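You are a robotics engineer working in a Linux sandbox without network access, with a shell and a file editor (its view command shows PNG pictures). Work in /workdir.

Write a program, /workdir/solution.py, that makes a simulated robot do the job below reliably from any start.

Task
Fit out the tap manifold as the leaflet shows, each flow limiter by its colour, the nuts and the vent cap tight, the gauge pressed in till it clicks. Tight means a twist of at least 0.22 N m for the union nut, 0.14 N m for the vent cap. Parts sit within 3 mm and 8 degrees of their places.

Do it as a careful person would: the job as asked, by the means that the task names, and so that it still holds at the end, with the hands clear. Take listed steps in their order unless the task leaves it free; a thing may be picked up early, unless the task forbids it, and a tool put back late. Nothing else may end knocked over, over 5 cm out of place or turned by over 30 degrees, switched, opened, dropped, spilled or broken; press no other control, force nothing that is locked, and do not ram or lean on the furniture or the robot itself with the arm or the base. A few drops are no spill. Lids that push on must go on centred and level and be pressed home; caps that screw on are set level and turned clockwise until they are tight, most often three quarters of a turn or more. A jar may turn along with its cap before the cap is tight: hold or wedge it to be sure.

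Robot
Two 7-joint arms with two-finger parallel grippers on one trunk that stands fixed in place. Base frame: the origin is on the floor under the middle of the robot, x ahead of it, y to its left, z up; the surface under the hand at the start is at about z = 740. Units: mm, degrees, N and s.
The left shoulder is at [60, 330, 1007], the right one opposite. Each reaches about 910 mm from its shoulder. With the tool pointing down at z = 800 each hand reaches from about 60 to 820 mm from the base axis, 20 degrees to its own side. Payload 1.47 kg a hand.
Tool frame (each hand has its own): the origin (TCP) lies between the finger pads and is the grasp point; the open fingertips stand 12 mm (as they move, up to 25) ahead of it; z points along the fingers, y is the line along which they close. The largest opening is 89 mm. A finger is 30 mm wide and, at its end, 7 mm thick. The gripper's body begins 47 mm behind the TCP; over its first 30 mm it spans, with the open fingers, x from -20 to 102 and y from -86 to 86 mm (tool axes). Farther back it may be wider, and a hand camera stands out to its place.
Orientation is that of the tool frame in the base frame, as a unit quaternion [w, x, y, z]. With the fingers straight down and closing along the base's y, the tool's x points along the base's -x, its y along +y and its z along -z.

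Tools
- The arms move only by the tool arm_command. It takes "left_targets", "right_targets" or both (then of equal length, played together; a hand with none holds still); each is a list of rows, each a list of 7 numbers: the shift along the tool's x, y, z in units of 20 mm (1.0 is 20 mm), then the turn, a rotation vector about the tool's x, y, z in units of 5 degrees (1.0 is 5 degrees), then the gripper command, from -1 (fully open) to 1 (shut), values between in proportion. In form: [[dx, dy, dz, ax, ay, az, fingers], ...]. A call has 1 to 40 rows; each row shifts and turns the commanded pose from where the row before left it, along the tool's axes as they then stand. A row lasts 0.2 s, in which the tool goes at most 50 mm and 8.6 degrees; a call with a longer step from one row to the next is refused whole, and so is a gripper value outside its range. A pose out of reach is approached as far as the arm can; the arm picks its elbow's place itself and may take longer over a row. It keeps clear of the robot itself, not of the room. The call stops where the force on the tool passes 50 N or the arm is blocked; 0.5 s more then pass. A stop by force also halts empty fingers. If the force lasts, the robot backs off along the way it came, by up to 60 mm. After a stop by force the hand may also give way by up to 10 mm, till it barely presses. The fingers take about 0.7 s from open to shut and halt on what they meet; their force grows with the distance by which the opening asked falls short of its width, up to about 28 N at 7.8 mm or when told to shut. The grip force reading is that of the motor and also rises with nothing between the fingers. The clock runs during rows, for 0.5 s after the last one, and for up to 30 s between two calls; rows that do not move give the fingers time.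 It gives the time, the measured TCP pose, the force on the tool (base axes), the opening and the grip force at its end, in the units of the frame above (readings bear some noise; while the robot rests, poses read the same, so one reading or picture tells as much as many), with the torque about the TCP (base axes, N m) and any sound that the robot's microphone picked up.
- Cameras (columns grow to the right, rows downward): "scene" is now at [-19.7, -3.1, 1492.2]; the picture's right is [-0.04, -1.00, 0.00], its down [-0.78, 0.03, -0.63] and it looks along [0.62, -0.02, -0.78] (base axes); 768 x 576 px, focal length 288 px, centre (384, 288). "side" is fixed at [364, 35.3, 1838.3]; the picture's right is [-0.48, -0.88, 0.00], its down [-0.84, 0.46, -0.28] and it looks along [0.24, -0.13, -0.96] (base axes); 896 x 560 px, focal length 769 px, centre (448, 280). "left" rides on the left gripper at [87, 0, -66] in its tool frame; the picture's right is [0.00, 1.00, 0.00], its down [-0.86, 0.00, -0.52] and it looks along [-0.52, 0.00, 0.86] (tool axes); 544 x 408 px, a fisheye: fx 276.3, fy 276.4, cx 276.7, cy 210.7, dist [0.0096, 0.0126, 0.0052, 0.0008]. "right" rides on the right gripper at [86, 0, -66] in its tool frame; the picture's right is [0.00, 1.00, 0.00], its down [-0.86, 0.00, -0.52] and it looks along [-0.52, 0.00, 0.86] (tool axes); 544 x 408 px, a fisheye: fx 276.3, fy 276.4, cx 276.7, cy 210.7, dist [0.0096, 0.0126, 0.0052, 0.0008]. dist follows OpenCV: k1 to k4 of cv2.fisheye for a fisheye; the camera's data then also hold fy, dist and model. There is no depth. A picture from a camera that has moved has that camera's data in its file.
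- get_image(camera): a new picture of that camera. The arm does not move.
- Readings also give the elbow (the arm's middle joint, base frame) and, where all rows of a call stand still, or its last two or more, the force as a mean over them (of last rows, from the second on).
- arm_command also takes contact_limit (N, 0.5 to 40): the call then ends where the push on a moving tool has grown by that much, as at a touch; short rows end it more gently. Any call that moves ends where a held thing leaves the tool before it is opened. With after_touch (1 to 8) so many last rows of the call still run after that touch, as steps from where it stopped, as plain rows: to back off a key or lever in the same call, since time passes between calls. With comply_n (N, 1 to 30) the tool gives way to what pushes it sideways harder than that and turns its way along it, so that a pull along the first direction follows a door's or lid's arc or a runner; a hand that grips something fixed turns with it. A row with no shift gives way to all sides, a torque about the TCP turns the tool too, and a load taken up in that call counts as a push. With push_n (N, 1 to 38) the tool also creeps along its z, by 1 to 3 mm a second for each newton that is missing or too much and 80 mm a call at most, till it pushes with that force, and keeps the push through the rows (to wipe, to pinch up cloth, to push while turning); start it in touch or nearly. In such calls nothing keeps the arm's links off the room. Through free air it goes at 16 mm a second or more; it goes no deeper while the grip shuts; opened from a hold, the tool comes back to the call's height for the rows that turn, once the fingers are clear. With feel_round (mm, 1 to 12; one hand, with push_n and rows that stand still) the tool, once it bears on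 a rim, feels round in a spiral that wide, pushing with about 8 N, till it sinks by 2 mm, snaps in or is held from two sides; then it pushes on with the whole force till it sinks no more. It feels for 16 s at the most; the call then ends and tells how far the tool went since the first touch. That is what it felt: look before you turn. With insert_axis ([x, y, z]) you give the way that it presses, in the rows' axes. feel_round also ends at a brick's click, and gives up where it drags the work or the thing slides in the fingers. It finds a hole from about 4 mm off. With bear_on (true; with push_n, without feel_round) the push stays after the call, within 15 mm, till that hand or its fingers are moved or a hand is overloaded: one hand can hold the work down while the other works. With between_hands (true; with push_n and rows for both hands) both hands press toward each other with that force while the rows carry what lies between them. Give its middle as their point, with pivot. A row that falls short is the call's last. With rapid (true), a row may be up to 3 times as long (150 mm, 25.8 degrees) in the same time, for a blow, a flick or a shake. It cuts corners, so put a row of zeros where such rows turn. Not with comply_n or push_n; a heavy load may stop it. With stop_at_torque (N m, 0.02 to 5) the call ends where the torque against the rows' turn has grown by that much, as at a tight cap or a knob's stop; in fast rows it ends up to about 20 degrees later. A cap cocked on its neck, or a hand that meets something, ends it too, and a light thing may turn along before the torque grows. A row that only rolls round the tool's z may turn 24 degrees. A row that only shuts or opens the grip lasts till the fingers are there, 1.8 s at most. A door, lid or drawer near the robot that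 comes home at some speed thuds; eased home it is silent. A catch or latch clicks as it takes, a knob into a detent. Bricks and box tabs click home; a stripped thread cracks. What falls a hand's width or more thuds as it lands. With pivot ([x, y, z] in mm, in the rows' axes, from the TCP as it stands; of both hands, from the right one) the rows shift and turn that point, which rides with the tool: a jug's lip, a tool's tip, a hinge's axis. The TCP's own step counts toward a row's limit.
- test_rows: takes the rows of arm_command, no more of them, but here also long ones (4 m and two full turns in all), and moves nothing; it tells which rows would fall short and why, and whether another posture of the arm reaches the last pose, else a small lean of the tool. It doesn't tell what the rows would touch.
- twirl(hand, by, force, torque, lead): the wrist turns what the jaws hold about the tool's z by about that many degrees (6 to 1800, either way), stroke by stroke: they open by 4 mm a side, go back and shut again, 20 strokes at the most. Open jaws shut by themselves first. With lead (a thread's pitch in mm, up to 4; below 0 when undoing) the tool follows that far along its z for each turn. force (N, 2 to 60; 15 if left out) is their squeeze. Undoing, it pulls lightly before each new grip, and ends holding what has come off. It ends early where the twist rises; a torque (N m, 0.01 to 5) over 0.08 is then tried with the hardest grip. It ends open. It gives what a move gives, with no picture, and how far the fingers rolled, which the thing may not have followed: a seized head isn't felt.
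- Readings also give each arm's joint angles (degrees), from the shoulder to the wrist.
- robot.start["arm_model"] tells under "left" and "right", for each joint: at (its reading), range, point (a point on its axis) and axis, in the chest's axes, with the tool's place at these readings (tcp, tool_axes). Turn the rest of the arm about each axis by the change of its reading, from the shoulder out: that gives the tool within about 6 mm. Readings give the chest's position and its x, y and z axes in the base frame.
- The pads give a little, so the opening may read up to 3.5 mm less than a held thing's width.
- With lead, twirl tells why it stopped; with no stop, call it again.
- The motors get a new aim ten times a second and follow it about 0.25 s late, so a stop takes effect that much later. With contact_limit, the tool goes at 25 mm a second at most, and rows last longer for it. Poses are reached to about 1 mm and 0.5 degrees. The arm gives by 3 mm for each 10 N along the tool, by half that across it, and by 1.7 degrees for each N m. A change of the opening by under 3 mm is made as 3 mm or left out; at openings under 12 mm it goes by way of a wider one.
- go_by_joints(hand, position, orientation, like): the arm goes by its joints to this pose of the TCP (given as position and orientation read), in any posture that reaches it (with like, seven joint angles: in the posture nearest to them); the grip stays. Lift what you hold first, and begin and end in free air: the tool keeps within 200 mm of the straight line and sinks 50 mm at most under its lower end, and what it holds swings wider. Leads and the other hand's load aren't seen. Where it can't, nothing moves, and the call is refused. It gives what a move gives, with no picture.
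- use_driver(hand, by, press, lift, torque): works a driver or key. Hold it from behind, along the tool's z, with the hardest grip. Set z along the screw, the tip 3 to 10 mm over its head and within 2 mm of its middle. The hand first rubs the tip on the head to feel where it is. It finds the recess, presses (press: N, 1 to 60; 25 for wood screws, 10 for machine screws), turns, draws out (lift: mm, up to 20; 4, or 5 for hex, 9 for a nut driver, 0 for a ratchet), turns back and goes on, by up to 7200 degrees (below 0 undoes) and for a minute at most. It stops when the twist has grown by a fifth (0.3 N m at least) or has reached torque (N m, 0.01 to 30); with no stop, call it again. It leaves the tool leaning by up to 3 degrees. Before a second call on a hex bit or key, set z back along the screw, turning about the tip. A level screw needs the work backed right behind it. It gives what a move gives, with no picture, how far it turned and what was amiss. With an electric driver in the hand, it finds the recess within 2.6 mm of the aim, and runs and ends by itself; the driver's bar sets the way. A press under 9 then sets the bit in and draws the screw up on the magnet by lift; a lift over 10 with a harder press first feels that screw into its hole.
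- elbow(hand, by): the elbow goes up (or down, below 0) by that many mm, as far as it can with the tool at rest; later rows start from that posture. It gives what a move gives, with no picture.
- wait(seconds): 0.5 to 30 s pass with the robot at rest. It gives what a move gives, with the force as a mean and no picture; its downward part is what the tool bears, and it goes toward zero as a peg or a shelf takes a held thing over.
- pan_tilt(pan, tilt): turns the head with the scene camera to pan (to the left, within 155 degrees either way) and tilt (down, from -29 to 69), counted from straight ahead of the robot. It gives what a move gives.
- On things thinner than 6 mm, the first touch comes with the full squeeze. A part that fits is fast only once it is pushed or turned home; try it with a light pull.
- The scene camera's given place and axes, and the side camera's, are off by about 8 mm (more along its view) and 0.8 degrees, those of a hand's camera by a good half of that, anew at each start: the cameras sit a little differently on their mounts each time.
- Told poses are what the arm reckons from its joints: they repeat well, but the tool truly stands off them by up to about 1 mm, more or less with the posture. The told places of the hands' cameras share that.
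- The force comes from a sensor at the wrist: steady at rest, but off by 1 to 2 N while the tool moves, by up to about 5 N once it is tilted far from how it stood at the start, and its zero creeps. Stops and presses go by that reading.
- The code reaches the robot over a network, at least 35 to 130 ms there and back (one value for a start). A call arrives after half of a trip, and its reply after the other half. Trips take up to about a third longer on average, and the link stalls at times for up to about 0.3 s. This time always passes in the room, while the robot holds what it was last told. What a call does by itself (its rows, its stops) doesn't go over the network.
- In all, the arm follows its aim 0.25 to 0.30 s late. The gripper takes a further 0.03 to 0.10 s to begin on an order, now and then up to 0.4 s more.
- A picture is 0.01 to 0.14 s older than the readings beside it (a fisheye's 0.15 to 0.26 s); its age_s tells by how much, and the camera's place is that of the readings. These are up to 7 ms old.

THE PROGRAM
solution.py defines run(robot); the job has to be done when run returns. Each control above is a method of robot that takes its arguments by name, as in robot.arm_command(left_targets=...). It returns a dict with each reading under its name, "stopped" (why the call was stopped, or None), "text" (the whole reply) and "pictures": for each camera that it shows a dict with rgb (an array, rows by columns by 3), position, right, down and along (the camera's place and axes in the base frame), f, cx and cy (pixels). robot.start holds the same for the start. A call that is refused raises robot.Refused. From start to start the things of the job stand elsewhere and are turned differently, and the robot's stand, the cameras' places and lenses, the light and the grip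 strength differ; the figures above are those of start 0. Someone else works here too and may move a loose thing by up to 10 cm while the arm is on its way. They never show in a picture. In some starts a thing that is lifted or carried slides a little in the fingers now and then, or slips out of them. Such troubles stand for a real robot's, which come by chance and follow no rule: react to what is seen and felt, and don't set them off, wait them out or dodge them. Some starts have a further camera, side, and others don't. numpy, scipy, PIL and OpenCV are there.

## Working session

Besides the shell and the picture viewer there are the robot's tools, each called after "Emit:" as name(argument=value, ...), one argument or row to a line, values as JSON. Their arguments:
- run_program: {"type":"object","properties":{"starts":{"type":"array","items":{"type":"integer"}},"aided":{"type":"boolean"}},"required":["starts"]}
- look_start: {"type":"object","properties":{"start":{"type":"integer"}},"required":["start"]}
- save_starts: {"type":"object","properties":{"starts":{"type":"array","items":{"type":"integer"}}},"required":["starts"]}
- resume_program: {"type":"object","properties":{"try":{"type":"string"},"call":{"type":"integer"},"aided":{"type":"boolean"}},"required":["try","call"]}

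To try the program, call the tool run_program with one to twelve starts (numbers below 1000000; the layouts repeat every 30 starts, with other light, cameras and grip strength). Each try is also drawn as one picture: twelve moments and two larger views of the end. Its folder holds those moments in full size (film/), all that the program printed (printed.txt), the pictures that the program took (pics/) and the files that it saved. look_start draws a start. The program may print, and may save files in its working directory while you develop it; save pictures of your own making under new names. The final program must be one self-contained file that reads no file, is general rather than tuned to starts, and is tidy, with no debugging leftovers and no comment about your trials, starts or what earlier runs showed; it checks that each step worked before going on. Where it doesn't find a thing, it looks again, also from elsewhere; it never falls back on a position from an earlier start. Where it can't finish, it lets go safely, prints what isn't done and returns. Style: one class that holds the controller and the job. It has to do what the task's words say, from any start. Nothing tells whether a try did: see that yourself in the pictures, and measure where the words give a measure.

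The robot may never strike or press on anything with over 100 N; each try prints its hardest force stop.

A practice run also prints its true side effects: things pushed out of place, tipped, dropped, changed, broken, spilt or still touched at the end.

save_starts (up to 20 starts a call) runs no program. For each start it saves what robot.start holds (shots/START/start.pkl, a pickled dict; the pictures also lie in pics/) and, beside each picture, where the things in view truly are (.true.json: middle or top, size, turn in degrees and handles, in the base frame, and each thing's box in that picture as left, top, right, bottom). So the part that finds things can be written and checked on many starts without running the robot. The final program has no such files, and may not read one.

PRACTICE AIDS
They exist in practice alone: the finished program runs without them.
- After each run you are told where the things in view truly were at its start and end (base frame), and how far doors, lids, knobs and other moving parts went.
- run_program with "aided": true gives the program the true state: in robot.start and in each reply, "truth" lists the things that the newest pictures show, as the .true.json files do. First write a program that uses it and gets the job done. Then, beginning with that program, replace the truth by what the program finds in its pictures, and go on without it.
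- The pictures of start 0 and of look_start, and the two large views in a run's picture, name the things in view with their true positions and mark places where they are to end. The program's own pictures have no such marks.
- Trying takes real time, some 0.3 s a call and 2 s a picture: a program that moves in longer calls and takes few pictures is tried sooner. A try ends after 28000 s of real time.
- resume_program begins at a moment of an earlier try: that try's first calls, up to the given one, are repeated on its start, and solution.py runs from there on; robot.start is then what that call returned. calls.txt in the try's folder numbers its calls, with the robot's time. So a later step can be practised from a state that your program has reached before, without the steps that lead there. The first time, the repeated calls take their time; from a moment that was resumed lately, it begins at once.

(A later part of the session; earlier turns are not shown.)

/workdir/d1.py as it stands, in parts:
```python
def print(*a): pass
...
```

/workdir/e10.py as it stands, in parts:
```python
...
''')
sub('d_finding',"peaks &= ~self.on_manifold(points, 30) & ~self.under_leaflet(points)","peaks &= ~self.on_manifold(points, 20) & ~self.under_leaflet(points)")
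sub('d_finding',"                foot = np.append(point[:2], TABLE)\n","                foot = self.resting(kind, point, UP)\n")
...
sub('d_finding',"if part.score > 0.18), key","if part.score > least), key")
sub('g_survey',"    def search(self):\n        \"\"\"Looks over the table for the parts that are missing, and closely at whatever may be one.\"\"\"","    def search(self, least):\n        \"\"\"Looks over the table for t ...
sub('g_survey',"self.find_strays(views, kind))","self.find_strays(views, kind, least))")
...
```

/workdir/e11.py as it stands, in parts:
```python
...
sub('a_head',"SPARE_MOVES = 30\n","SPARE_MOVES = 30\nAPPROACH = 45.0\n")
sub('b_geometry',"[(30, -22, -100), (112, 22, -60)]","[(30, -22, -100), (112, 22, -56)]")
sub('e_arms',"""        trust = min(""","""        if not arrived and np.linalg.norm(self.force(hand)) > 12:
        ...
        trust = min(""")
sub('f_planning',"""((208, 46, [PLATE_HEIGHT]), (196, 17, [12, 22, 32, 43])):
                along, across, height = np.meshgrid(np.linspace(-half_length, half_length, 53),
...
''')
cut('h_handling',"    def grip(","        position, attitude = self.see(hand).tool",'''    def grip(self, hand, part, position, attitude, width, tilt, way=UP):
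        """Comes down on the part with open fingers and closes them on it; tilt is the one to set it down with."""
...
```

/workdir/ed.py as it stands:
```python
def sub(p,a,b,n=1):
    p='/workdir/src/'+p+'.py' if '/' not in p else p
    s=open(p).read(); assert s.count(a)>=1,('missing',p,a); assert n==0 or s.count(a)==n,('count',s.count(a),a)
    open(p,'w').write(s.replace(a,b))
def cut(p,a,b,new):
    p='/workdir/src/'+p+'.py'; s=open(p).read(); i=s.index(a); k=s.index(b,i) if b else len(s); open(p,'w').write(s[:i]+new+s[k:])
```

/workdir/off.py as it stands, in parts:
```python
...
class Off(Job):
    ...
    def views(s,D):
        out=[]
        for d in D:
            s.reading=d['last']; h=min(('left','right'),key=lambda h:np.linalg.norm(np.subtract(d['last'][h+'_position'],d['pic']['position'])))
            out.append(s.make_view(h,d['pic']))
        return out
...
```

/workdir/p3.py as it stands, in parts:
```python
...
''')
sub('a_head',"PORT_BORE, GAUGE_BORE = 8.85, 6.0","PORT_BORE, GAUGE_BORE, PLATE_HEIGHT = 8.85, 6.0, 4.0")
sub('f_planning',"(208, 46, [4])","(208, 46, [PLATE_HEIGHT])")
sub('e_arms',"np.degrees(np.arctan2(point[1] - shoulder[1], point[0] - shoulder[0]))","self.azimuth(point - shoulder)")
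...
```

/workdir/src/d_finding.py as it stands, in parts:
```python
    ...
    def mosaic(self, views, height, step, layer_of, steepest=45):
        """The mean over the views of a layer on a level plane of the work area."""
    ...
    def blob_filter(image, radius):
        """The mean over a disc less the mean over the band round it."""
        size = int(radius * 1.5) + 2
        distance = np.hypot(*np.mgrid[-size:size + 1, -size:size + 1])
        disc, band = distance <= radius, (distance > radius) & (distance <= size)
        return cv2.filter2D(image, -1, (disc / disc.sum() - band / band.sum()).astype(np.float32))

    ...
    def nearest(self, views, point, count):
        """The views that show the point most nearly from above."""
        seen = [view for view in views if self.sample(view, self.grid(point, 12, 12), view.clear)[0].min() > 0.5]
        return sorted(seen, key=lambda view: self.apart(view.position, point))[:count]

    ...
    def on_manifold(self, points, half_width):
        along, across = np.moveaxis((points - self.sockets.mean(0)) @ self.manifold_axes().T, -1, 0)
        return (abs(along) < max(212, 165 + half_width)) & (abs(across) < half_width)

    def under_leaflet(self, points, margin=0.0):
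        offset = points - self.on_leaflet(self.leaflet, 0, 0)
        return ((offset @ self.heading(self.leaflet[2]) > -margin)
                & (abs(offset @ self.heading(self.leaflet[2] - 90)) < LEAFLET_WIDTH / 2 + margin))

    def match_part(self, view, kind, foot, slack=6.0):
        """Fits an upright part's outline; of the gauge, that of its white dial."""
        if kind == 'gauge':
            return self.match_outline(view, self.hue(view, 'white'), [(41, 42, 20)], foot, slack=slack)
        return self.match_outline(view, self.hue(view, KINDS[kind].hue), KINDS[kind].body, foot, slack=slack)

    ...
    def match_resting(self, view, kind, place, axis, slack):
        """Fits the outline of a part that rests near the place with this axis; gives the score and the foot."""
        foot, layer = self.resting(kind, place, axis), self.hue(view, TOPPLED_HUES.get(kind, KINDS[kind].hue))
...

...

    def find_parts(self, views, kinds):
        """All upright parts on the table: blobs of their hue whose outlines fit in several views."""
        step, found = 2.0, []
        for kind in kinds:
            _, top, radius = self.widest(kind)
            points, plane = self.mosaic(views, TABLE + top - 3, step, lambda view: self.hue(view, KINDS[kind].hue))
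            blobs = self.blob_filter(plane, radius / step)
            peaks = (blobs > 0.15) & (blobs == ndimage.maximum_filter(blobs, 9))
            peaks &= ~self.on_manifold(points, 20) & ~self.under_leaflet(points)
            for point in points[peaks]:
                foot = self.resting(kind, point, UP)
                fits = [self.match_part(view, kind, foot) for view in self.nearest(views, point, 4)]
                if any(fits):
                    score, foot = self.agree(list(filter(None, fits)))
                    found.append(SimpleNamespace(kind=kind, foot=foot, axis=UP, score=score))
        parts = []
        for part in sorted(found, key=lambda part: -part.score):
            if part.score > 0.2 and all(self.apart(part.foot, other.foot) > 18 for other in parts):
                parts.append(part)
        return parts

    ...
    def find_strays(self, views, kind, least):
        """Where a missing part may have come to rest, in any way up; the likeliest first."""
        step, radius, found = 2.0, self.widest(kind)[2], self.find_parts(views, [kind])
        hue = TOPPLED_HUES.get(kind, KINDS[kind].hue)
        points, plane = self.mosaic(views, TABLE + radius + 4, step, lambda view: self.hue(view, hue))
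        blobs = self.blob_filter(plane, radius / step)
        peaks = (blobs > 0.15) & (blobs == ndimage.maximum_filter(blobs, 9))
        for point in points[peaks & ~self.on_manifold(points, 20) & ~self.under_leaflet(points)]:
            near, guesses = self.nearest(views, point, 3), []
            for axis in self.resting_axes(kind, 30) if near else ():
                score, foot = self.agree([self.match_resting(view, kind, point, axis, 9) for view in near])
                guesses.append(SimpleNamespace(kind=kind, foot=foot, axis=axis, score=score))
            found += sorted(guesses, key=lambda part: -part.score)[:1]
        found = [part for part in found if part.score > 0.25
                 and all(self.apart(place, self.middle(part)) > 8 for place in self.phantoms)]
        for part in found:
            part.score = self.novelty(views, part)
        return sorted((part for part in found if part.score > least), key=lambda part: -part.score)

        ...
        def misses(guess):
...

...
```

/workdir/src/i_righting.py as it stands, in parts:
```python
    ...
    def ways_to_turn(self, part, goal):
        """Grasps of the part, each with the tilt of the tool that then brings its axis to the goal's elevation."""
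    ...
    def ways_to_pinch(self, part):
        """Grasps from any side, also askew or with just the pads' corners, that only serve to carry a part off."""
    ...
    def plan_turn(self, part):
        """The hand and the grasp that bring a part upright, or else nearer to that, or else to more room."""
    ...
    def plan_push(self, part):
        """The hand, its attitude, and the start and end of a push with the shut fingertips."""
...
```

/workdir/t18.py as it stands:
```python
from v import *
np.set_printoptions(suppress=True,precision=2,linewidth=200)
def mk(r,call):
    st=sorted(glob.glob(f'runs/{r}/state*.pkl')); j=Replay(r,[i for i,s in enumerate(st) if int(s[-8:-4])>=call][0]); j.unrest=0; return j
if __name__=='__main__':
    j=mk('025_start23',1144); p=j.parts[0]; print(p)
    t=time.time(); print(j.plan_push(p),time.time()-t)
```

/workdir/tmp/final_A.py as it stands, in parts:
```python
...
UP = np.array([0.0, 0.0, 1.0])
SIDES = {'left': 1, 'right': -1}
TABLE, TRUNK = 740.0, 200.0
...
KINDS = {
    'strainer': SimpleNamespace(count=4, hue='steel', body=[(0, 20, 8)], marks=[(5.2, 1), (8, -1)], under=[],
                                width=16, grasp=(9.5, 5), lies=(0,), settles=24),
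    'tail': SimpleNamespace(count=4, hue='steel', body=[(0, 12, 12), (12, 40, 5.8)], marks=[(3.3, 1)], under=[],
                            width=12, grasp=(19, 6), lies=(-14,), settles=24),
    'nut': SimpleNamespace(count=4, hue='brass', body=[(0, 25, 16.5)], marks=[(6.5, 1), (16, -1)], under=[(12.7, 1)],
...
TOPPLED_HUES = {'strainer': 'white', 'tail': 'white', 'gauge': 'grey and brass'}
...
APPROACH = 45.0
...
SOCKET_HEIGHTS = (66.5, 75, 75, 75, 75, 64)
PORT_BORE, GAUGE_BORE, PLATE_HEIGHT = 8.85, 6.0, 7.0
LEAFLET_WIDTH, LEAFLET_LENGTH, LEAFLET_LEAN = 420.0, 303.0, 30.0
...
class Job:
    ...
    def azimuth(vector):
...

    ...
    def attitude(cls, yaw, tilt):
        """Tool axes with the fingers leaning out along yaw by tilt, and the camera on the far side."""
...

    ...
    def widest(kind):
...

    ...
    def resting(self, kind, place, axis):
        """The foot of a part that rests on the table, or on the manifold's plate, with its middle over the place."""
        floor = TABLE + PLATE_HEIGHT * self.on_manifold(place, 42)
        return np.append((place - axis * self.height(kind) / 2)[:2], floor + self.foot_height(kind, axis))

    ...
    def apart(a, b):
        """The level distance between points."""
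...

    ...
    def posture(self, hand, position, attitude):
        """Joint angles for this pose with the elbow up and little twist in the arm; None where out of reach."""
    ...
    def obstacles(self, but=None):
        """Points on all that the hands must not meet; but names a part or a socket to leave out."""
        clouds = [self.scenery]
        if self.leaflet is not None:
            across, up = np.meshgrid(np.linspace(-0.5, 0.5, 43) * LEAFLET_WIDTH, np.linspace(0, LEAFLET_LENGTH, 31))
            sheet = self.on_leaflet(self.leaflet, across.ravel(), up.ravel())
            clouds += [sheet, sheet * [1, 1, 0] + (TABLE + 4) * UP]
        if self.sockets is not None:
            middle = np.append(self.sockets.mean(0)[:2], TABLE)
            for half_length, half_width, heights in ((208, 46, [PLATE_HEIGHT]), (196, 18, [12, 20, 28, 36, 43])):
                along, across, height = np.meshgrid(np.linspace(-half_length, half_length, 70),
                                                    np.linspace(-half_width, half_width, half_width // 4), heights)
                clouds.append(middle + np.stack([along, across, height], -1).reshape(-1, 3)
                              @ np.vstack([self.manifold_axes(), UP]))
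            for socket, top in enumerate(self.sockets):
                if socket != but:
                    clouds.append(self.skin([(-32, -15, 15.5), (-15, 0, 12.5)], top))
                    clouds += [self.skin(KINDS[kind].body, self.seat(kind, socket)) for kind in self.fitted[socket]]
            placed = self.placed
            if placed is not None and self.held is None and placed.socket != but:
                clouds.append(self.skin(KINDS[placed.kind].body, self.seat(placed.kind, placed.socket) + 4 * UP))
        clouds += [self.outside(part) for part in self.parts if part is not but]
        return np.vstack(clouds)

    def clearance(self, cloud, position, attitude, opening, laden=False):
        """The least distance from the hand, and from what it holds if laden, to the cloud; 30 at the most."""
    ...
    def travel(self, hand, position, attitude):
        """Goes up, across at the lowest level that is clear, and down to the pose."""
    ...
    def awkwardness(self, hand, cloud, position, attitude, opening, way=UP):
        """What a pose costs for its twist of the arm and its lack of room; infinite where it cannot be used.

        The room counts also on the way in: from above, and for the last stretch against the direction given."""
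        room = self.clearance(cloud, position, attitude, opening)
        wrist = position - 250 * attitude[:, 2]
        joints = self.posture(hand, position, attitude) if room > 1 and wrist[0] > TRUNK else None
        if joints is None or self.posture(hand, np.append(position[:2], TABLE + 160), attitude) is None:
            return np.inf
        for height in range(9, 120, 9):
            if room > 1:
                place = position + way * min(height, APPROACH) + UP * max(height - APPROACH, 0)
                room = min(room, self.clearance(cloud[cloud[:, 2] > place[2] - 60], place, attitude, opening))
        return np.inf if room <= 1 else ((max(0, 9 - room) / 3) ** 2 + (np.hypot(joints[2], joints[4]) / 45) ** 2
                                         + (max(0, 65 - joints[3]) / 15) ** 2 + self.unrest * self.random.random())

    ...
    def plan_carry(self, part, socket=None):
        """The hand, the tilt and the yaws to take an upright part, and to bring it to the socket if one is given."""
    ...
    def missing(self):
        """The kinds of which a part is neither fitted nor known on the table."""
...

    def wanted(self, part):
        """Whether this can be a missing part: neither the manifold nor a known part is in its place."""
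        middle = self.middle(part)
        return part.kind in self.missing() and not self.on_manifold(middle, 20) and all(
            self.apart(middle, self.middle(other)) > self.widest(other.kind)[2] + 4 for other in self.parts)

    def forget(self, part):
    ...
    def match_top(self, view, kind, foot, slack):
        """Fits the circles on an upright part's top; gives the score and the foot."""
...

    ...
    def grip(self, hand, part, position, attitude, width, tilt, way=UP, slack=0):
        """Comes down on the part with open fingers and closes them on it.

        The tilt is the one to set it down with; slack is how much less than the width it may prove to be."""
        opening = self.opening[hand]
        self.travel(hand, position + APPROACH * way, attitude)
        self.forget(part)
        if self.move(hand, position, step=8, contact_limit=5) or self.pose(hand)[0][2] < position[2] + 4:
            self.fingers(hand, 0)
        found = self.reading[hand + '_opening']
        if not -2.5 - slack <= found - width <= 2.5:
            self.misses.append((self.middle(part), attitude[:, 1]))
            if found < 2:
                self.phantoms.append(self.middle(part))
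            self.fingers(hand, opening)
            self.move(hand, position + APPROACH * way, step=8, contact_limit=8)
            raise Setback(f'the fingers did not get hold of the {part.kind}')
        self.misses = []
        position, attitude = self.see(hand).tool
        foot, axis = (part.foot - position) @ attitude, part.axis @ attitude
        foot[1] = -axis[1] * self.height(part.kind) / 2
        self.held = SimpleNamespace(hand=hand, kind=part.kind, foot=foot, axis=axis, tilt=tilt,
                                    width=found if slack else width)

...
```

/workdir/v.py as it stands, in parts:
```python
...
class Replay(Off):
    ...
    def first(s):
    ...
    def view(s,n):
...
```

View /workdir/tmp/s.png

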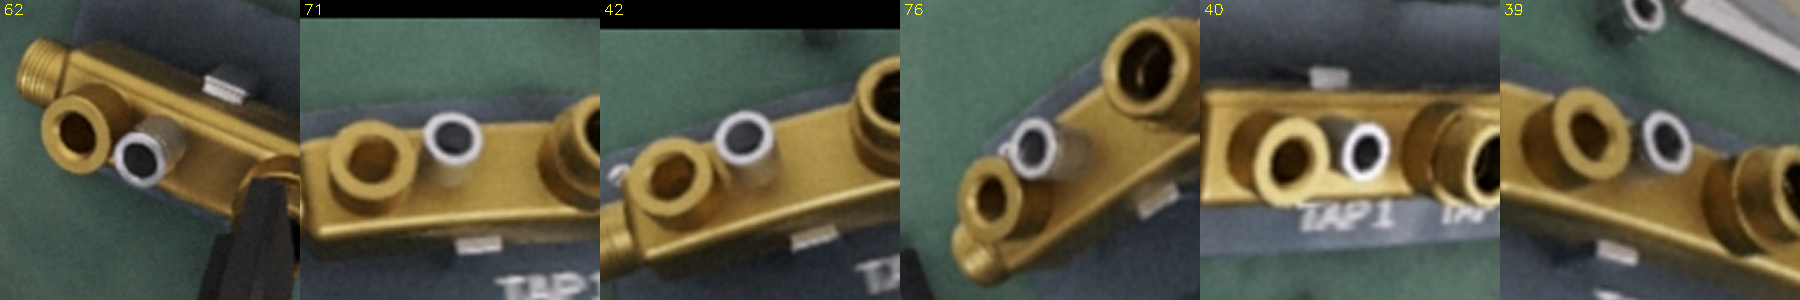

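```bash
cd /workdir && python - <<'P'
from ed import *
sub('a_head',"PORT_BORE, GAUGE_BORE, PLATE_HEIGHT = 8.85, 6.0, 7.0","PORT_BORE, GAUGE_BORE = 8.85, 6.0\nPLATE_HEIGHT, BODY_HEIGHT = 7.0, 50.0")
sub('b_geometry','''        """The foot of a part that rests on the table, or on the manifold's plate, with its middle over the place."""
        floor = TABLE + PLATE_HEIGHT * self.on_manifold(place, 42)
''','''        """The foot of a part that rests on the table, or on the manifold, with its middle over the place."""
        floor = TABLE + (BODY_HEIGHT if self.on_manifold(place, 20) else PLATE_HEIGHT * self.on_manifold(place, 42))
''')
sub('f_planning',"((208, 46, [PLATE_HEIGHT]), (196, 18, [12, 20, 28, 36, 43])):","((208, 46, [PLATE_HEIGHT]), (196, 18, [12, 20, 28, 36, 43]),\n                                                     (196, 16, [BODY_HEIGHT])):")
sub('f_planning',"""        if joints is None or self.posture(hand, np.append(position[:2], TABLE + 160), attitude) is None:
""","""        above = np.append((position + APPROACH * way)[:2], TABLE + 160)
        if joints is None or self.posture(hand, above, attitude) is None:
""")
sub('h_handling',"""        opening = self.opening[hand]
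        self.travel(""","""        opening = self.opening[hand]
        self.misses.append((self.middle(part), attitude[:, 1]))
        self.travel(""")
sub('h_handling',"""            self.misses.append((self.middle(part), attitude[:, 1]))
            if found""","""            if found""")
sub('g_survey','''        """Whether this can be a missing part: neither the manifold nor a known part is in its place."""
        middle = self.middle(part)
        return part.kind in self.missing() and not self.on_manifold(middle, 20) and all(
            self.apart(middle, self.middle(other)) > self.widest(other.kind)[2] + 4 for other in self.parts)
''','''        """Whether this can be a missing part: it rests on something, and no socket or known part is in its place."""
        middle = self.middle(part)
        rests = abs(self.resting(part.kind, middle, part.axis) - part.foot)[2] < 20
        return part.kind in self.missing() and rests and self.apart(self.sockets, middle).min() > 16 and all(
            self.apart(middle, self.middle(other)) > self.widest(other.kind)[2] + 4 for other in self.parts)
''')
sub('d_finding','''    def find_parts(self, views, kinds):
        """All upright parts on the table: blobs of their hue whose outlines fit in several views."""
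        step, found = 2.0, []
        for kind in kinds:
            _, top, radius = self.widest(kind)
            points, plane = self.mosaic(views, TABLE + top - 3, step, lambda view: self.hue(view, KINDS[kind].hue))
            blobs = self.blob_filter(plane, radius / step)
            peaks = (blobs > 0.15) & (blobs == ndimage.maximum_filter(blobs, 9))
            peaks &= ~self.on_manifold(points, 20) & ~self.under_leaflet(points)
            for point in points[peaks]:
''','''    def find_blobs(self, views, hue, height, radius, on_body=False):
        """Round patches of a hue at a height over the table, or over the manifold's body between its sockets."""
        step = 2.0
        points, plane = self.mosaic(views, TABLE + BODY_HEIGHT * on_body + height, step,
                                    lambda view: self.hue(view, hue))
        blobs = self.blob_filter(plane, radius / step)
        peaks = (blobs > 0.15) & (blobs == ndimage.maximum_filter(blobs, 9))
        return [point for point in points[peaks & (self.on_manifold(points, 20) == on_body)]
                if not self.under_leaflet(point) and self.apart(self.sockets, point).min() > 2.3 * radius * on_body]

    def find_parts(self, views, kinds):
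        """All upright parts on the table: blobs of their hue whose outlines fit in several views."""
        found = []
        for kind in kinds:
            _, top, radius = self.widest(kind)
            for point in self.find_blobs(views, KINDS[kind].hue, top - 3, radius):
''')
sub('d_finding','''        step, radius, found = 2.0, self.widest(kind)[2], self.find_parts(views, [kind])
        hue = TOPPLED_HUES.get(kind, KINDS[kind].hue)
        points, plane = self.mosaic(views, TABLE + radius + 4, step, lambda view: self.hue(view, hue))
        blobs = self.blob_filter(plane, radius / step)
        peaks = (blobs > 0.15) & (blobs == ndimage.maximum_filter(blobs, 9))
        for point in points[peaks & ~self.on_manifold(points, 20) & ~self.under_leaflet(points)]:
''','''        radius, found = self.widest(kind)[2], self.find_parts(views, [kind])
        places = self.find_blobs(views, TOPPLED_HUES.get(kind, KINDS[kind].hue), radius + 4, radius)
        for point in places + self.find_blobs(views, KINDS[kind].hue, radius + 6, radius, on_body=True):
''')
P
cat > t30.py <<'P'
from t18 import *
j=mk('050_start155',128); j.first(); views=[j.view(n) for n in range(37,61)]
print(j.find_blobs(views,'steel',14,8,True), j.find_blobs(views,'white',14,8,True))
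for p in j.find_strays(views,'strainer',-1)[:8]: print(j.middle(p),p.axis,round(p.score,2),j.wanted(p))
for v in j.nearest(views,np.array([689,202,800.]),4):
    print(v.n,j.match_part(v,'strainer',np.array([689,202,790.])),j.match_resting(v,'strainer',np.array([689,202,800.]),UP,6),j.match_top(v,'strainer',np.array([689,202,790.]),4))
p=SimpleNamespace(kind='strainer',foot=np.array([689,202,790.]),axis=UP); j.parts.append(p); print(j.plan_carry(p,1),j.plan_carry(p),j.plan_turn(p))
j=mk('050_start153',728); p=min(j.parts,key=lambda p:j.apart(p.foot,(717,38,0))); print(j.plan_turn(p))
P
grep -E "overview|^#12[0-9]|v3[4-9]" runs/050_start155/log.txt | head -5 | cut -c1-150; python t30.py
```

```text
#2 overview
#113   leaflet_tints v34 -> [[ 0.1 -0.1 -0.2] [-0.4  0.4 -0.6] [-0.3 -0.3  0.2] [ 0.2 -0.2 -0.2]]
#118     match_top v35 strainer [792.5 246.9 740. ] 3 -> (0.96 [792.8 246.9 740. ])
#121       fingers left 0 -> None [792.5 246.3 777.8] e[ 1.1 -0.4  0.2] F[0.1, -0.3, 0.0] T[0.05, -0.03, 0.03] op15.2 
#123   aim_at 1 {cost=0.00 hand=left tilt=15 yaw=-6.45 goal_yaw=-15.34}
[array([670., -58., 804.]), array([670., -16., 804.]), array([670.,  16., 804.]), array([670.,  70., 804.]), array([670., 122., 804.]), array([670., 142., 804.]), array([690., 202., 804.])] [array([670., -66., 804.]), array([670., -16., 804.]), array([670.,  16., 804.]), array([670.,  70., 804.]), array([670., 124., 804.]), array([690., 202., 804.])]
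[438.33 136.99 750.  ] [0. 0. 1.] 0.73 False
[760.06 169.13 750.  ] [0. 0. 1.] 0.73 False
[759.57 168.67 750.  ] [0. 0. 1.] 0.72 False
[438.6  136.97 750.  ] [0. 0. 1.] 0.72 False
[608.61 170.14 750.  ] [0. 0. 1.] 0.66 False
[608.57 170.28 750.  ] [0. 0. 1.] 0.64 False
[469.31 374.51 748.  ] [1. 0. 0.] 0.57 False
[617.68 370.31 748.  ] [1. 0. 0.] 0.56 False
42 (0.5619066953659058, array([694.19, 203.32, 790.  ])) (0.4294244050979614, array([691.9 , 202.19, 790.  ])) (0.9185938239097595, array([688.63, 202.1 , 790.  ]))
40 (0.47510379552841187, array([689.98, 203.34, 790.  ])) (0.34176212549209595, array([689.98, 203.34, 790.  ])) (0.8616172075271606, array([690.18, 203.65, 790.  ]))
39 (0.4815189838409424, array([694.96, 194.74, 790.  ])) (0.32546502351760864, array([689.65, 203.19, 790.  ])) (0.9044759273529053, array([688.38, 203.87, 790.  ]))
47 (0.4097074270248413, array([694.86, 208.88, 790.  ])) (0.2966962158679962, array([693.15, 206.36, 790.  ])) (0.8220211267471313, array([688.61, 199.64, 790.  ]))
namespace(cost=np.float64(3.4650373634160756), hand='left', tilt=25, yaw=np.float64(-83.48499847624926), goal_yaw=np.float64(-15.33734791592753)) namespace(cost=np.float64(3.465037337399238), hand='left', tilt=25, yaw=np.float64(-83.48499847624926), goal_yaw=None) ('left', namespace(kind='strainer', foot=array([10.2 ,  0.  , 28.18]), axis=array([-0.22,  0.  , -0.97]), width=16, slack=0, tilt=np.float64(-13.0), attitude=array([[ 0.  ,  1.  , -0.  ],
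       [ 0.97, -0.  , -0.22],
       [-0.22,  0.  , -0.97]]), position=array([689.  , 198.4 , 819.76]), way=array([0., 0., 1.]), cost=np.float64(1.1905732781290013)))
(None, None)
```

```bash
cd /workdir && cat > t30.py <<'P'
from t18 import *
j=mk('050_start155',128); j.first(); views=[j.view(n) for n in range(37,61)]
for p in filter(j.wanted,j.find_strays(views,'strainer',-1)): print(j.middle(p),p.axis,round(p.score,2))
j=mk('050_start153',728); p=min(j.parts,key=lambda p:j.apart(p.foot,(717,38,0))); cloud=j.obstacles(but=p); print(j.sockets[:,:2])
for name,G in (('turn',j.ways_to_turn(p,90)),('pinch',j.ways_to_pinch(p))):
  for g in G:
    room=j.clearance(cloud,g.position,g.attitude,g.width+10)
    if room>0.5 and abs(j.azimuth(g.attitude[:,0]))<95:
        for h in SIDES:
            q=j.posture(h,g.position,g.attitude); q2=j.posture(h,np.append(g.position[:2],900),g.attitude)
            if q is not None: print(name,h,'yaw %d'%j.azimuth(g.attitude[:,0]),'tilt',g.tilt,g.position,g.way,'room %.1f'%room,q[3].round(),None if q2 is None else q2[3].round(),'%.1f %.1f'%(j.awkwardness(h,cloud,g.position,g.attitude,g.width+10,g.way),j.awkwardness(h,cloud,g.position,g.attitude,g.width+10)))
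print(j.plan_push(p))
P
python t30.py | cut -c1-200 | head -50
```

```text
[915.34 303.61 750.  ] [0. 0. 1.] 0.27
[693.77 198.15 798.  ] [0.87 0.5  0.  ] 0.23
[652.39 151.17 755.  ] [0. 1. 0.] 0.14
[566.97 561.19 748.  ] [-0.5   0.87  0.  ] 0.12
[567.69 561.31 748.  ] [-0.5   0.87  0.  ] 0.1
[653.01 256.32 757.  ] [0. 0. 1.] 0.07
[713.27 257.93 757.  ] [0. 0. 1.] 0.06
[915.72 306.69 750.  ] [0. 0. 1.] 0.05
[654.42 -30.11 755.  ] [0. 1. 0.] 0.04
[672.38 467.58 748.  ] [1. 0. 0.] 0.02
[651.75  16.18 755.  ] [0. 1. 0.] 0.01
[651.91 100.3  757.  ] [0. 0. 1.] 0.01
[652.16  83.08 755.  ] [0. 1. 0.] 0.0
[653.57  31.66 755.  ] [-0. -1.  0.] 0.0
[712.16 324.77 750.  ] [0. 0. 1.] 0.0
[711.2  353.16 750.  ] [0. 0. 1.] 0.0
[681.03 324.87 750.  ] [0. 0. 1.] 0.0
[680.98 352.14 750.  ] [0. 0. 1.] 0.0
[710.55 159.91 757.  ] [0. 0. 1.] 0.0
[713.49 207.93 757.  ] [0. 0. 1.] -0.0
[676.78 468.16 750.  ] [0. 0. 1.] -0.01
[654.51 101.64 755.  ] [0. 1. 0.] -0.02
[641.65 467.84 748.  ] [1. 0. 0.] -0.02
[722.83 253.25 755.  ] [ 0.5  -0.87  0.  ] -0.02
[653.2   35.56 757.  ] [0. 0. 1.] -0.03
[652.88 -46.84 755.  ] [0. 1. 0.] -0.06
[ 718.36 -131.8   757.  ] [0. 0. 1.] -0.06
[572.17 557.59 750.  ] [0. 0. 1.] -0.06
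[653.61 -53.35 757.  ] [0. 0. 1.] -0.06
[ 340.14 -549.51  748.  ] [1. 0. 0.] -0.07
[653.42  11.67 757.  ] [0. 0. 1.] -0.07
[ 345.85 -548.2   750.  ] [0. 0. 1.] -0.08
[ 650.25 -129.63  757.  ] [0. 0. 1.] -0.08
[651.87 -30.86 757.  ] [0. 0. 1.] -0.08
[636.84 467.8  750.  ] [0. 0. 1.] -0.08
[733.25 553.91 750.  ] [0. 0. 1.] -0.09
[654.98 163.28 755.  ] [-0.5   0.87  0.  ] -0.13
[748.91 504.75 750.  ] [0. 0. 1.] -0.14
[652.71 168.93 757.  ] [0. 0. 1.] -0.15
[745.49 550.24 748.  ] [-1.  0.  0.] -0.15
[549.41 554.92 750.  ] [0. 0. 1.] -0.19
[[ 685.48  125.16]
 [ 685.58   59.16]
 [ 685.69   -6.84]
 [ 685.79  -72.84]
 [ 685.9  -138.84]
 [ 686.   -204.84]]
turn left yaw 0 tilt 10.0 [727.6   38.84 788.39] [1. 0. 1.] room 4.1 61.0 53.0 inf 2.8
pinch left yaw 0 tilt 5 [725.94  38.84 775.63] [0. 0. 1.] room 3.0 50.0 None inf inf
pinch left yaw 0 tilt 10 [727.78  38.84 776.64] [0. 0. 1.] room 0.8 61.0 53.0 inf inf
```

```bash
cd /workdir && ls src && wc -l src/*.py && cat mk.sh && cat src/i_righting.py
```

```text
a_head.py
b_geometry.py
c_pictures.py
d_finding.py
e_arms.py
f_planning.py
g_survey.py
h_handling.py
i_righting.py
j_fastening.py
k_job.py
z_dev.py
  104 src/a_head.py
   92 src/b_geometry.py
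  124 src/c_pictures.py
  265 src/d_finding.py
  156 src/e_arms.py
  195 src/f_planning.py
   90 src/g_survey.py
  183 src/h_handling.py
  193 src/i_righting.py
   89 src/j_fastening.py
  143 src/k_job.py
  154 src/z_dev.py
 1788 total
#!/bin/bash
# ./mk.sh | ./mk.sh final | ./mk.sh RUN CALL
cd /workdir
if [ "$1" = final ]; then cat src/[a-y]_*.py > solution.py; else cat src/*.py > solution.py
python - "$@" <<'P' >> solution.py
import sys,pickle,zlib,base64
if len(sys.argv)>2:
    r,c=sys.argv[1],int(sys.argv[2]); st=pickle.load(open(f'runs/{r}/start.pkl','rb'))
    for p in st['pictures'].values(): p.pop('rgb',None)
    print('\nRESUME = %r'%base64.b64encode(zlib.compress(pickle.dumps((c,st,pickle.load(open(f'runs/{r}/state{c:04d}.pkl','rb')))))))
else: print('\nRESUME = None')
import os; print('UNTIL = %s' % os.environ.get('UNTIL',6)); print('DROPS = %r' % os.environ.get('DROPS','').split())
P
fi; python -m py_compile solution.py; wc -l solution.py
    # ---------------------------------------------------------------- righting a toppled part

    def turning_holds(self, kind, axis, width, attitudes):
        """Where a part's foot can lie in the tool frame, with the fingers off the table in all attitudes.

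        The axis is given in tool axes. Yields how deeply the pads cover the part, the foot, and the side:
        0 for the best hold, 1 or -1 for one that keeps the fingers short of what is beyond or before the part."""
        bottom, top, _ = self.widest(kind)
        floor, tip = 0, self.fingertip(width)
        if (attitudes[0] @ axis)[2] > 0.9:
            floor, top, _ = KINDS[kind].body[-1]
            bottom = top - 16
        x, z = np.meshgrid(np.arange(-25, 25.1, 0.5), np.arange(tip - 25, tip + 5, 0.5))
        middles = np.stack([x, 0 * x, z], -1).reshape(-1, 3)
        feet = middles - axis * (bottom + top) / 2
        line = feet[:, None] + np.linspace(bottom, top, 9)[:, None] * axis
        cover = np.clip(np.minimum(15 - abs(line[..., 0]), tip - line[..., 2]), 0, 6).mean(1)
        cover -= 0.01 * np.linalg.norm(middles - [0, 0, tip - 8], axis=1)
        for attitude in attitudes:
            up = UP @ attitude
            gap = tip * up[2] - 15 * abs(up[0]) - feet @ up + self.foot_height(kind, attitude @ axis) - floor
            cover -= 10 * np.maximum(2 - gap, 0)
        ahead = middles @ np.cross(UP @ attitudes[0], (0, 1, 0))
        for side in (0, 1, -1):
            best = np.argmax(np.where(cover > 2.4, side * ahead, -99) if side else cover)
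            if cover[best] > (2.4 if side else 1.5):
                yield cover[best], feet[best], side

    def ways_to_turn(self, part, goal):
        """Grasps of the part, each with the tilt of the tool that then brings its axis to the goal's elevation."""
        spec = KINDS[part.kind]
        width = spec.width if part.axis[2] > 0.9 else max(spec.width, 2 * self.widest(part.kind)[2] - 1)
        for off, tilt in itertools.product(range(0, 360, 30 if abs(part.axis[2]) > 0.9 else 180), TURNING_TILTS):
            yaw = self.azimuth(part.axis) + off
            lean = np.degrees(np.arctan2(part.axis[2], part.axis @ self.heading(yaw)))
            wanted = tilt + (goal - lean + 180) % 360 - 180
            end = np.clip(wanted, TURNING_TILTS[0], TURNING_TILTS[-1])
            if abs(wanted - end) <= (spec.settles if goal == 90 else 15):
                attitude = self.attitude(yaw, tilt)
                axis, attitudes = part.axis @ attitude, (attitude, self.attitude(yaw, end))
                for cover, foot, side in self.turning_holds(part.kind, axis, width, attitudes):
                    yield SimpleNamespace(
                        kind=part.kind, foot=foot, axis=axis, width=width, slack=0, tilt=end, attitude=attitude,
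                        position=part.foot - attitude @ foot, way=UP - side * self.heading(yaw),
                        cost=6 - cover + ((wanted - end) / 12) ** 2 + 3 * abs(side))

    def ways_to_pinch(self, part):
        """Grasps from any side, also askew or with just the pads' corners, that only serve to carry a part off."""
        skin, least = self.outside(part), min(KINDS[part.kind].width, self.height(part.kind))
        tip = self.fingertip(least)
        for off, tilt in itertools.product(range(0, 360, 15), PINCHING_TILTS):
            yaw = self.azimuth(part.axis) + off
            attitude = self.attitude(yaw, tilt)
            across = skin @ attitude[:, 1]
            touches = np.array([skin[abs(across - side) < 1.5].mean(0) for side in (across.min(), across.max())])
            level = max(skin[:, 2].min() + 2.5 + 15 * abs(attitude[2, 0]), touches[:, 2].min() - 8)
            for ahead in range(-16, 17, 4):
                position = np.append((touches.mean(0) - ahead * self.heading(yaw))[:2], level) - tip * attitude[:, 2]
                x, _, z = ((touches - position) @ attitude).T
                cover = min(15 - abs(x).max(), tip - z.max(), 6)
                if cover > -1:
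                    yield SimpleNamespace(
                        kind=part.kind, foot=(part.foot - position) @ attitude, axis=part.axis @ attitude,
                        width=np.ptp(across), slack=np.ptp(across) - least, tilt=tilt, attitude=attitude,
                        position=position, way=UP - (ahead > 9) * self.heading(yaw),
                        cost=((6 - cover) / 2) ** 2 + np.hypot(np.ptp(x), np.ptp(z)) / 2.5)

    def missed(self, part):
        """The lines along which the fingers have failed to get hold of the part where it is."""
        return [line for place, line in self.misses if self.apart(place, self.middle(part)) < 25]

    def plan_turn(self, part):
        """The hand and the grasp that bring a part upright, or else nearer to that, or else to more room."""
        elevation = np.degrees(np.arcsin(part.axis[2]))
        goals = {90: 0, **{goal: 5 for goal in KINDS[part.kind].lies if goal > elevation + 10}}
        grasps = [(cost + grasp.cost, grasp) for goal, cost in goals.items() for grasp in self.ways_to_turn(part, goal)]
        grasps += [(20 + grasp.cost, grasp) for grasp in self.ways_to_pinch(part)]
        cloud, missed, best = self.obstacles(but=part), self.missed(part), (np.inf, None, None)
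        for (cost, grasp), hand in itertools.product(sorted(grasps, key=lambda option: option[0]), SIDES):
            cost += 8 * sum(abs(line @ grasp.attitude[:, 1]) > 0.93 for line in missed)
            if cost < best[0]:
                cost += self.awkwardness(hand, cloud, grasp.position, grasp.attitude, grasp.width + 10, grasp.way)
            if cost < best[0]:
                cost += self.plan_landing(hand, grasp, cloud)[0]
                best = min(best, (cost, hand, grasp), key=lambda option: option[0])
        return best[1:]

    def turn_over(self, part):
        """Takes a part that is toppled or hemmed in, tilts the hand as needed and sets the part down in the open."""
        hand, grasp = self.plan_turn(part)
        if grasp is None or (len(self.missed(part)) > 1 and self.random.random() < 0.4):
            return self.make_room(part)
        self.use(hand)
        self.fingers(hand, grasp.width + 10)
        self.grip(hand, part, grasp.position, grasp.attitude, grasp.width, grasp.tilt, grasp.way, grasp.slack)
        self.lift_off(part, grasp.way)
        self.set_down()

    def ways_to_push(self, part, cloud):
        """The level shifts that take a part clear of what it lies against, each with a cost; the cheapest first."""
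        middle, ways = self.middle(part), []
        low = cloud[(cloud[:, 2] > self.outside(part)[:, 2].min() + 2) & (cloud[:, 2] < TABLE + 45)]
        for shift in map(self.heading, range(0, 360, 20)):
            rooms = [self.apart(low, middle + step * shift).min(initial=70) for step in np.linspace(0, PUSH, 7)]
            if min(rooms) > min(rooms[0], self.widest(part.kind)[2] + 5) - 2:
                ways.append((self.apart(middle + PUSH * shift, WORK_SPOT) / 25 - rooms[-1] / 10, shift))
        return sorted(ways, key=lambda way: way[0])

    def plan_push(self, part):
        """The hand, its attitude, and the start and end of a push with the shut fingertips."""
        middle, skin, cloud = self.middle(part), self.outside(part), self.obstacles(but=part)
        cloud = cloud[self.apart(cloud, middle) < 400]
        best = (np.inf, None, None, None, None)
        for (cost, shift), hand in itertools.product(self.ways_to_push(part, cloud), SIDES):
            for off, lean, roll in itertools.product(range(-90, 91, 30), (15, 30, 45), range(-90, 91, 45)):
                if cost + (abs(off) + abs(roll)) / 90 < best[0] - 2:
                    attitude = self.attitude(self.bearing(hand, middle) + off, lean) @ self.about_vertical(roll)
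                    tip = np.append(middle[:2], skin[:, 2].min() + 4 + abs(attitude[2, :2]) @ [15, 7.5])
                    end = tip - self.fingertip(0) * attitude[:, 2] + (PUSH - 20) * shift
                    start = end - PUSH * shift
                    while self.clearance(skin, start, attitude, 0) < 3:
                        start = start - 3 * shift
                    if self.clearance(cloud, (start + end) / 2, attitude, 0) > 0:
                        costs = [self.awkwardness(hand, cloud, place, attitude, 0) for place in (start, end)]
                        best = min(best, (cost + sum(costs) / 2, hand, attitude, start, end), key=lambda way: way[0])
        return best[1:]

    def make_room(self, part):
        """For a part that no grasp gets at: moves an upright neighbour away, or else pushes the part into the open."""
        for other in sorted(self.parts, key=lambda other: self.apart(other.foot, self.middle(part))):
            if (other is not part and other.axis[2] > 0.9 and self.apart(other.foot, self.middle(part)) < 70
                    and self.plan_carry(other).cost < np.inf):
                return self.relay(other)
        hand, attitude, start, end = self.plan_push(part)
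        if hand is None:
            self.forget(part)
            raise Setback(f'no hand gets at the {part.kind}')
        self.use(hand)
        self.fingers(hand, 0)
        self.travel(hand, start + 45 * UP, attitude)
        if self.move(hand, start, step=8, contact_limit=5) or self.pose(hand)[0][2] < start[2] + 5:
            self.move(hand, np.append(end[:2], self.aim[hand][0][2]), step=3, contact_limit=6)
            part.foot = part.foot + (self.aim[hand][0] - start) * [1, 1, 0]
        self.rise(hand, 45, step=15)
        self.examine(part)

    def look_from(self, point, azimuth, elevations):
        """A view of the point from that side, at the first elevation that a hand gets to; None if there is none."""
        cloud = self.obstacles()
        for elevation in elevations:
            direction, options = self.direction(azimuth, elevation), []
            for hand, (off, tilt) in itertools.product(SIDES, LOOKING_ATTITUDES):
                yaw = self.bearing(hand, point) + off
                back, aside, _ = np.degrees(np.arcsin(direction @ self.attitude(yaw, tilt)))
                if not (-5 < back < 50 and abs(aside) < (33 if back < 30 else 11)):
                    continue
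                for distance in range(140, 241, 20):
                    position, attitude = self.camera_pose(hand, point + distance * direction, yaw, tilt)
                    if position[2] > TABLE + 55 and self.clearance(cloud, position, attitude, FULL_OPENING) > 12:
                        cost = (self.awkwardness(hand, cloud, position, attitude, FULL_OPENING) + distance / 30
                                + 2 * (hand in self.parked) + abs(off) / 120 + np.hypot(back - 25, aside) / 20)
                        options.append((cost, hand, position, attitude))
                        break
            cost, hand, *pose = min(options, key=lambda option: option[0], default=(np.inf, None))
            if cost < np.inf:
                self.use(hand)
                self.fingers(hand, FULL_OPENING)
                self.travel(hand, *pose)
                return self.see(hand)
        return None

    def examine(self, part):
        """Looks at a part from above and from three sides, and notes how it rests; forgets it if it is not there."""
        kind, place = part.kind, self.middle(part)
        self.forget(part)
        above = self.look_from(place, 180, (89, 78, 66))
        axes = self.resting_axes(kind, 10) if above else []
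        fits = [(*self.match_resting(above, kind, place, axis, 15), axis) for axis in axes]
        score, part.foot, part.axis = max(fits, key=lambda fit: fit[0], default=(0, part.foot, part.axis))
        if score < 0.4 or not self.wanted(part):
            return
        views = [self.look_from(self.middle(part), self.azimuth(part.axis) + off, (45, 56)) for off in (0, 90, 180)]
        views = list(filter(None, views))

        def merit(fit):
            score, foot, axis = fit
            middle = foot + axis * self.height(kind) / 2
            outlines = sum(self.match_resting(view, kind, middle, axis, 3)[0] for view in views)
            return score + outlines / 6 + 0.7 * self.match_ends([above, *views], kind, foot, axis)

        _, part.foot, part.axis = max((fit for fit in fits if fit[0] > score - 0.25), key=merit)
        self.parts.append(part)
```

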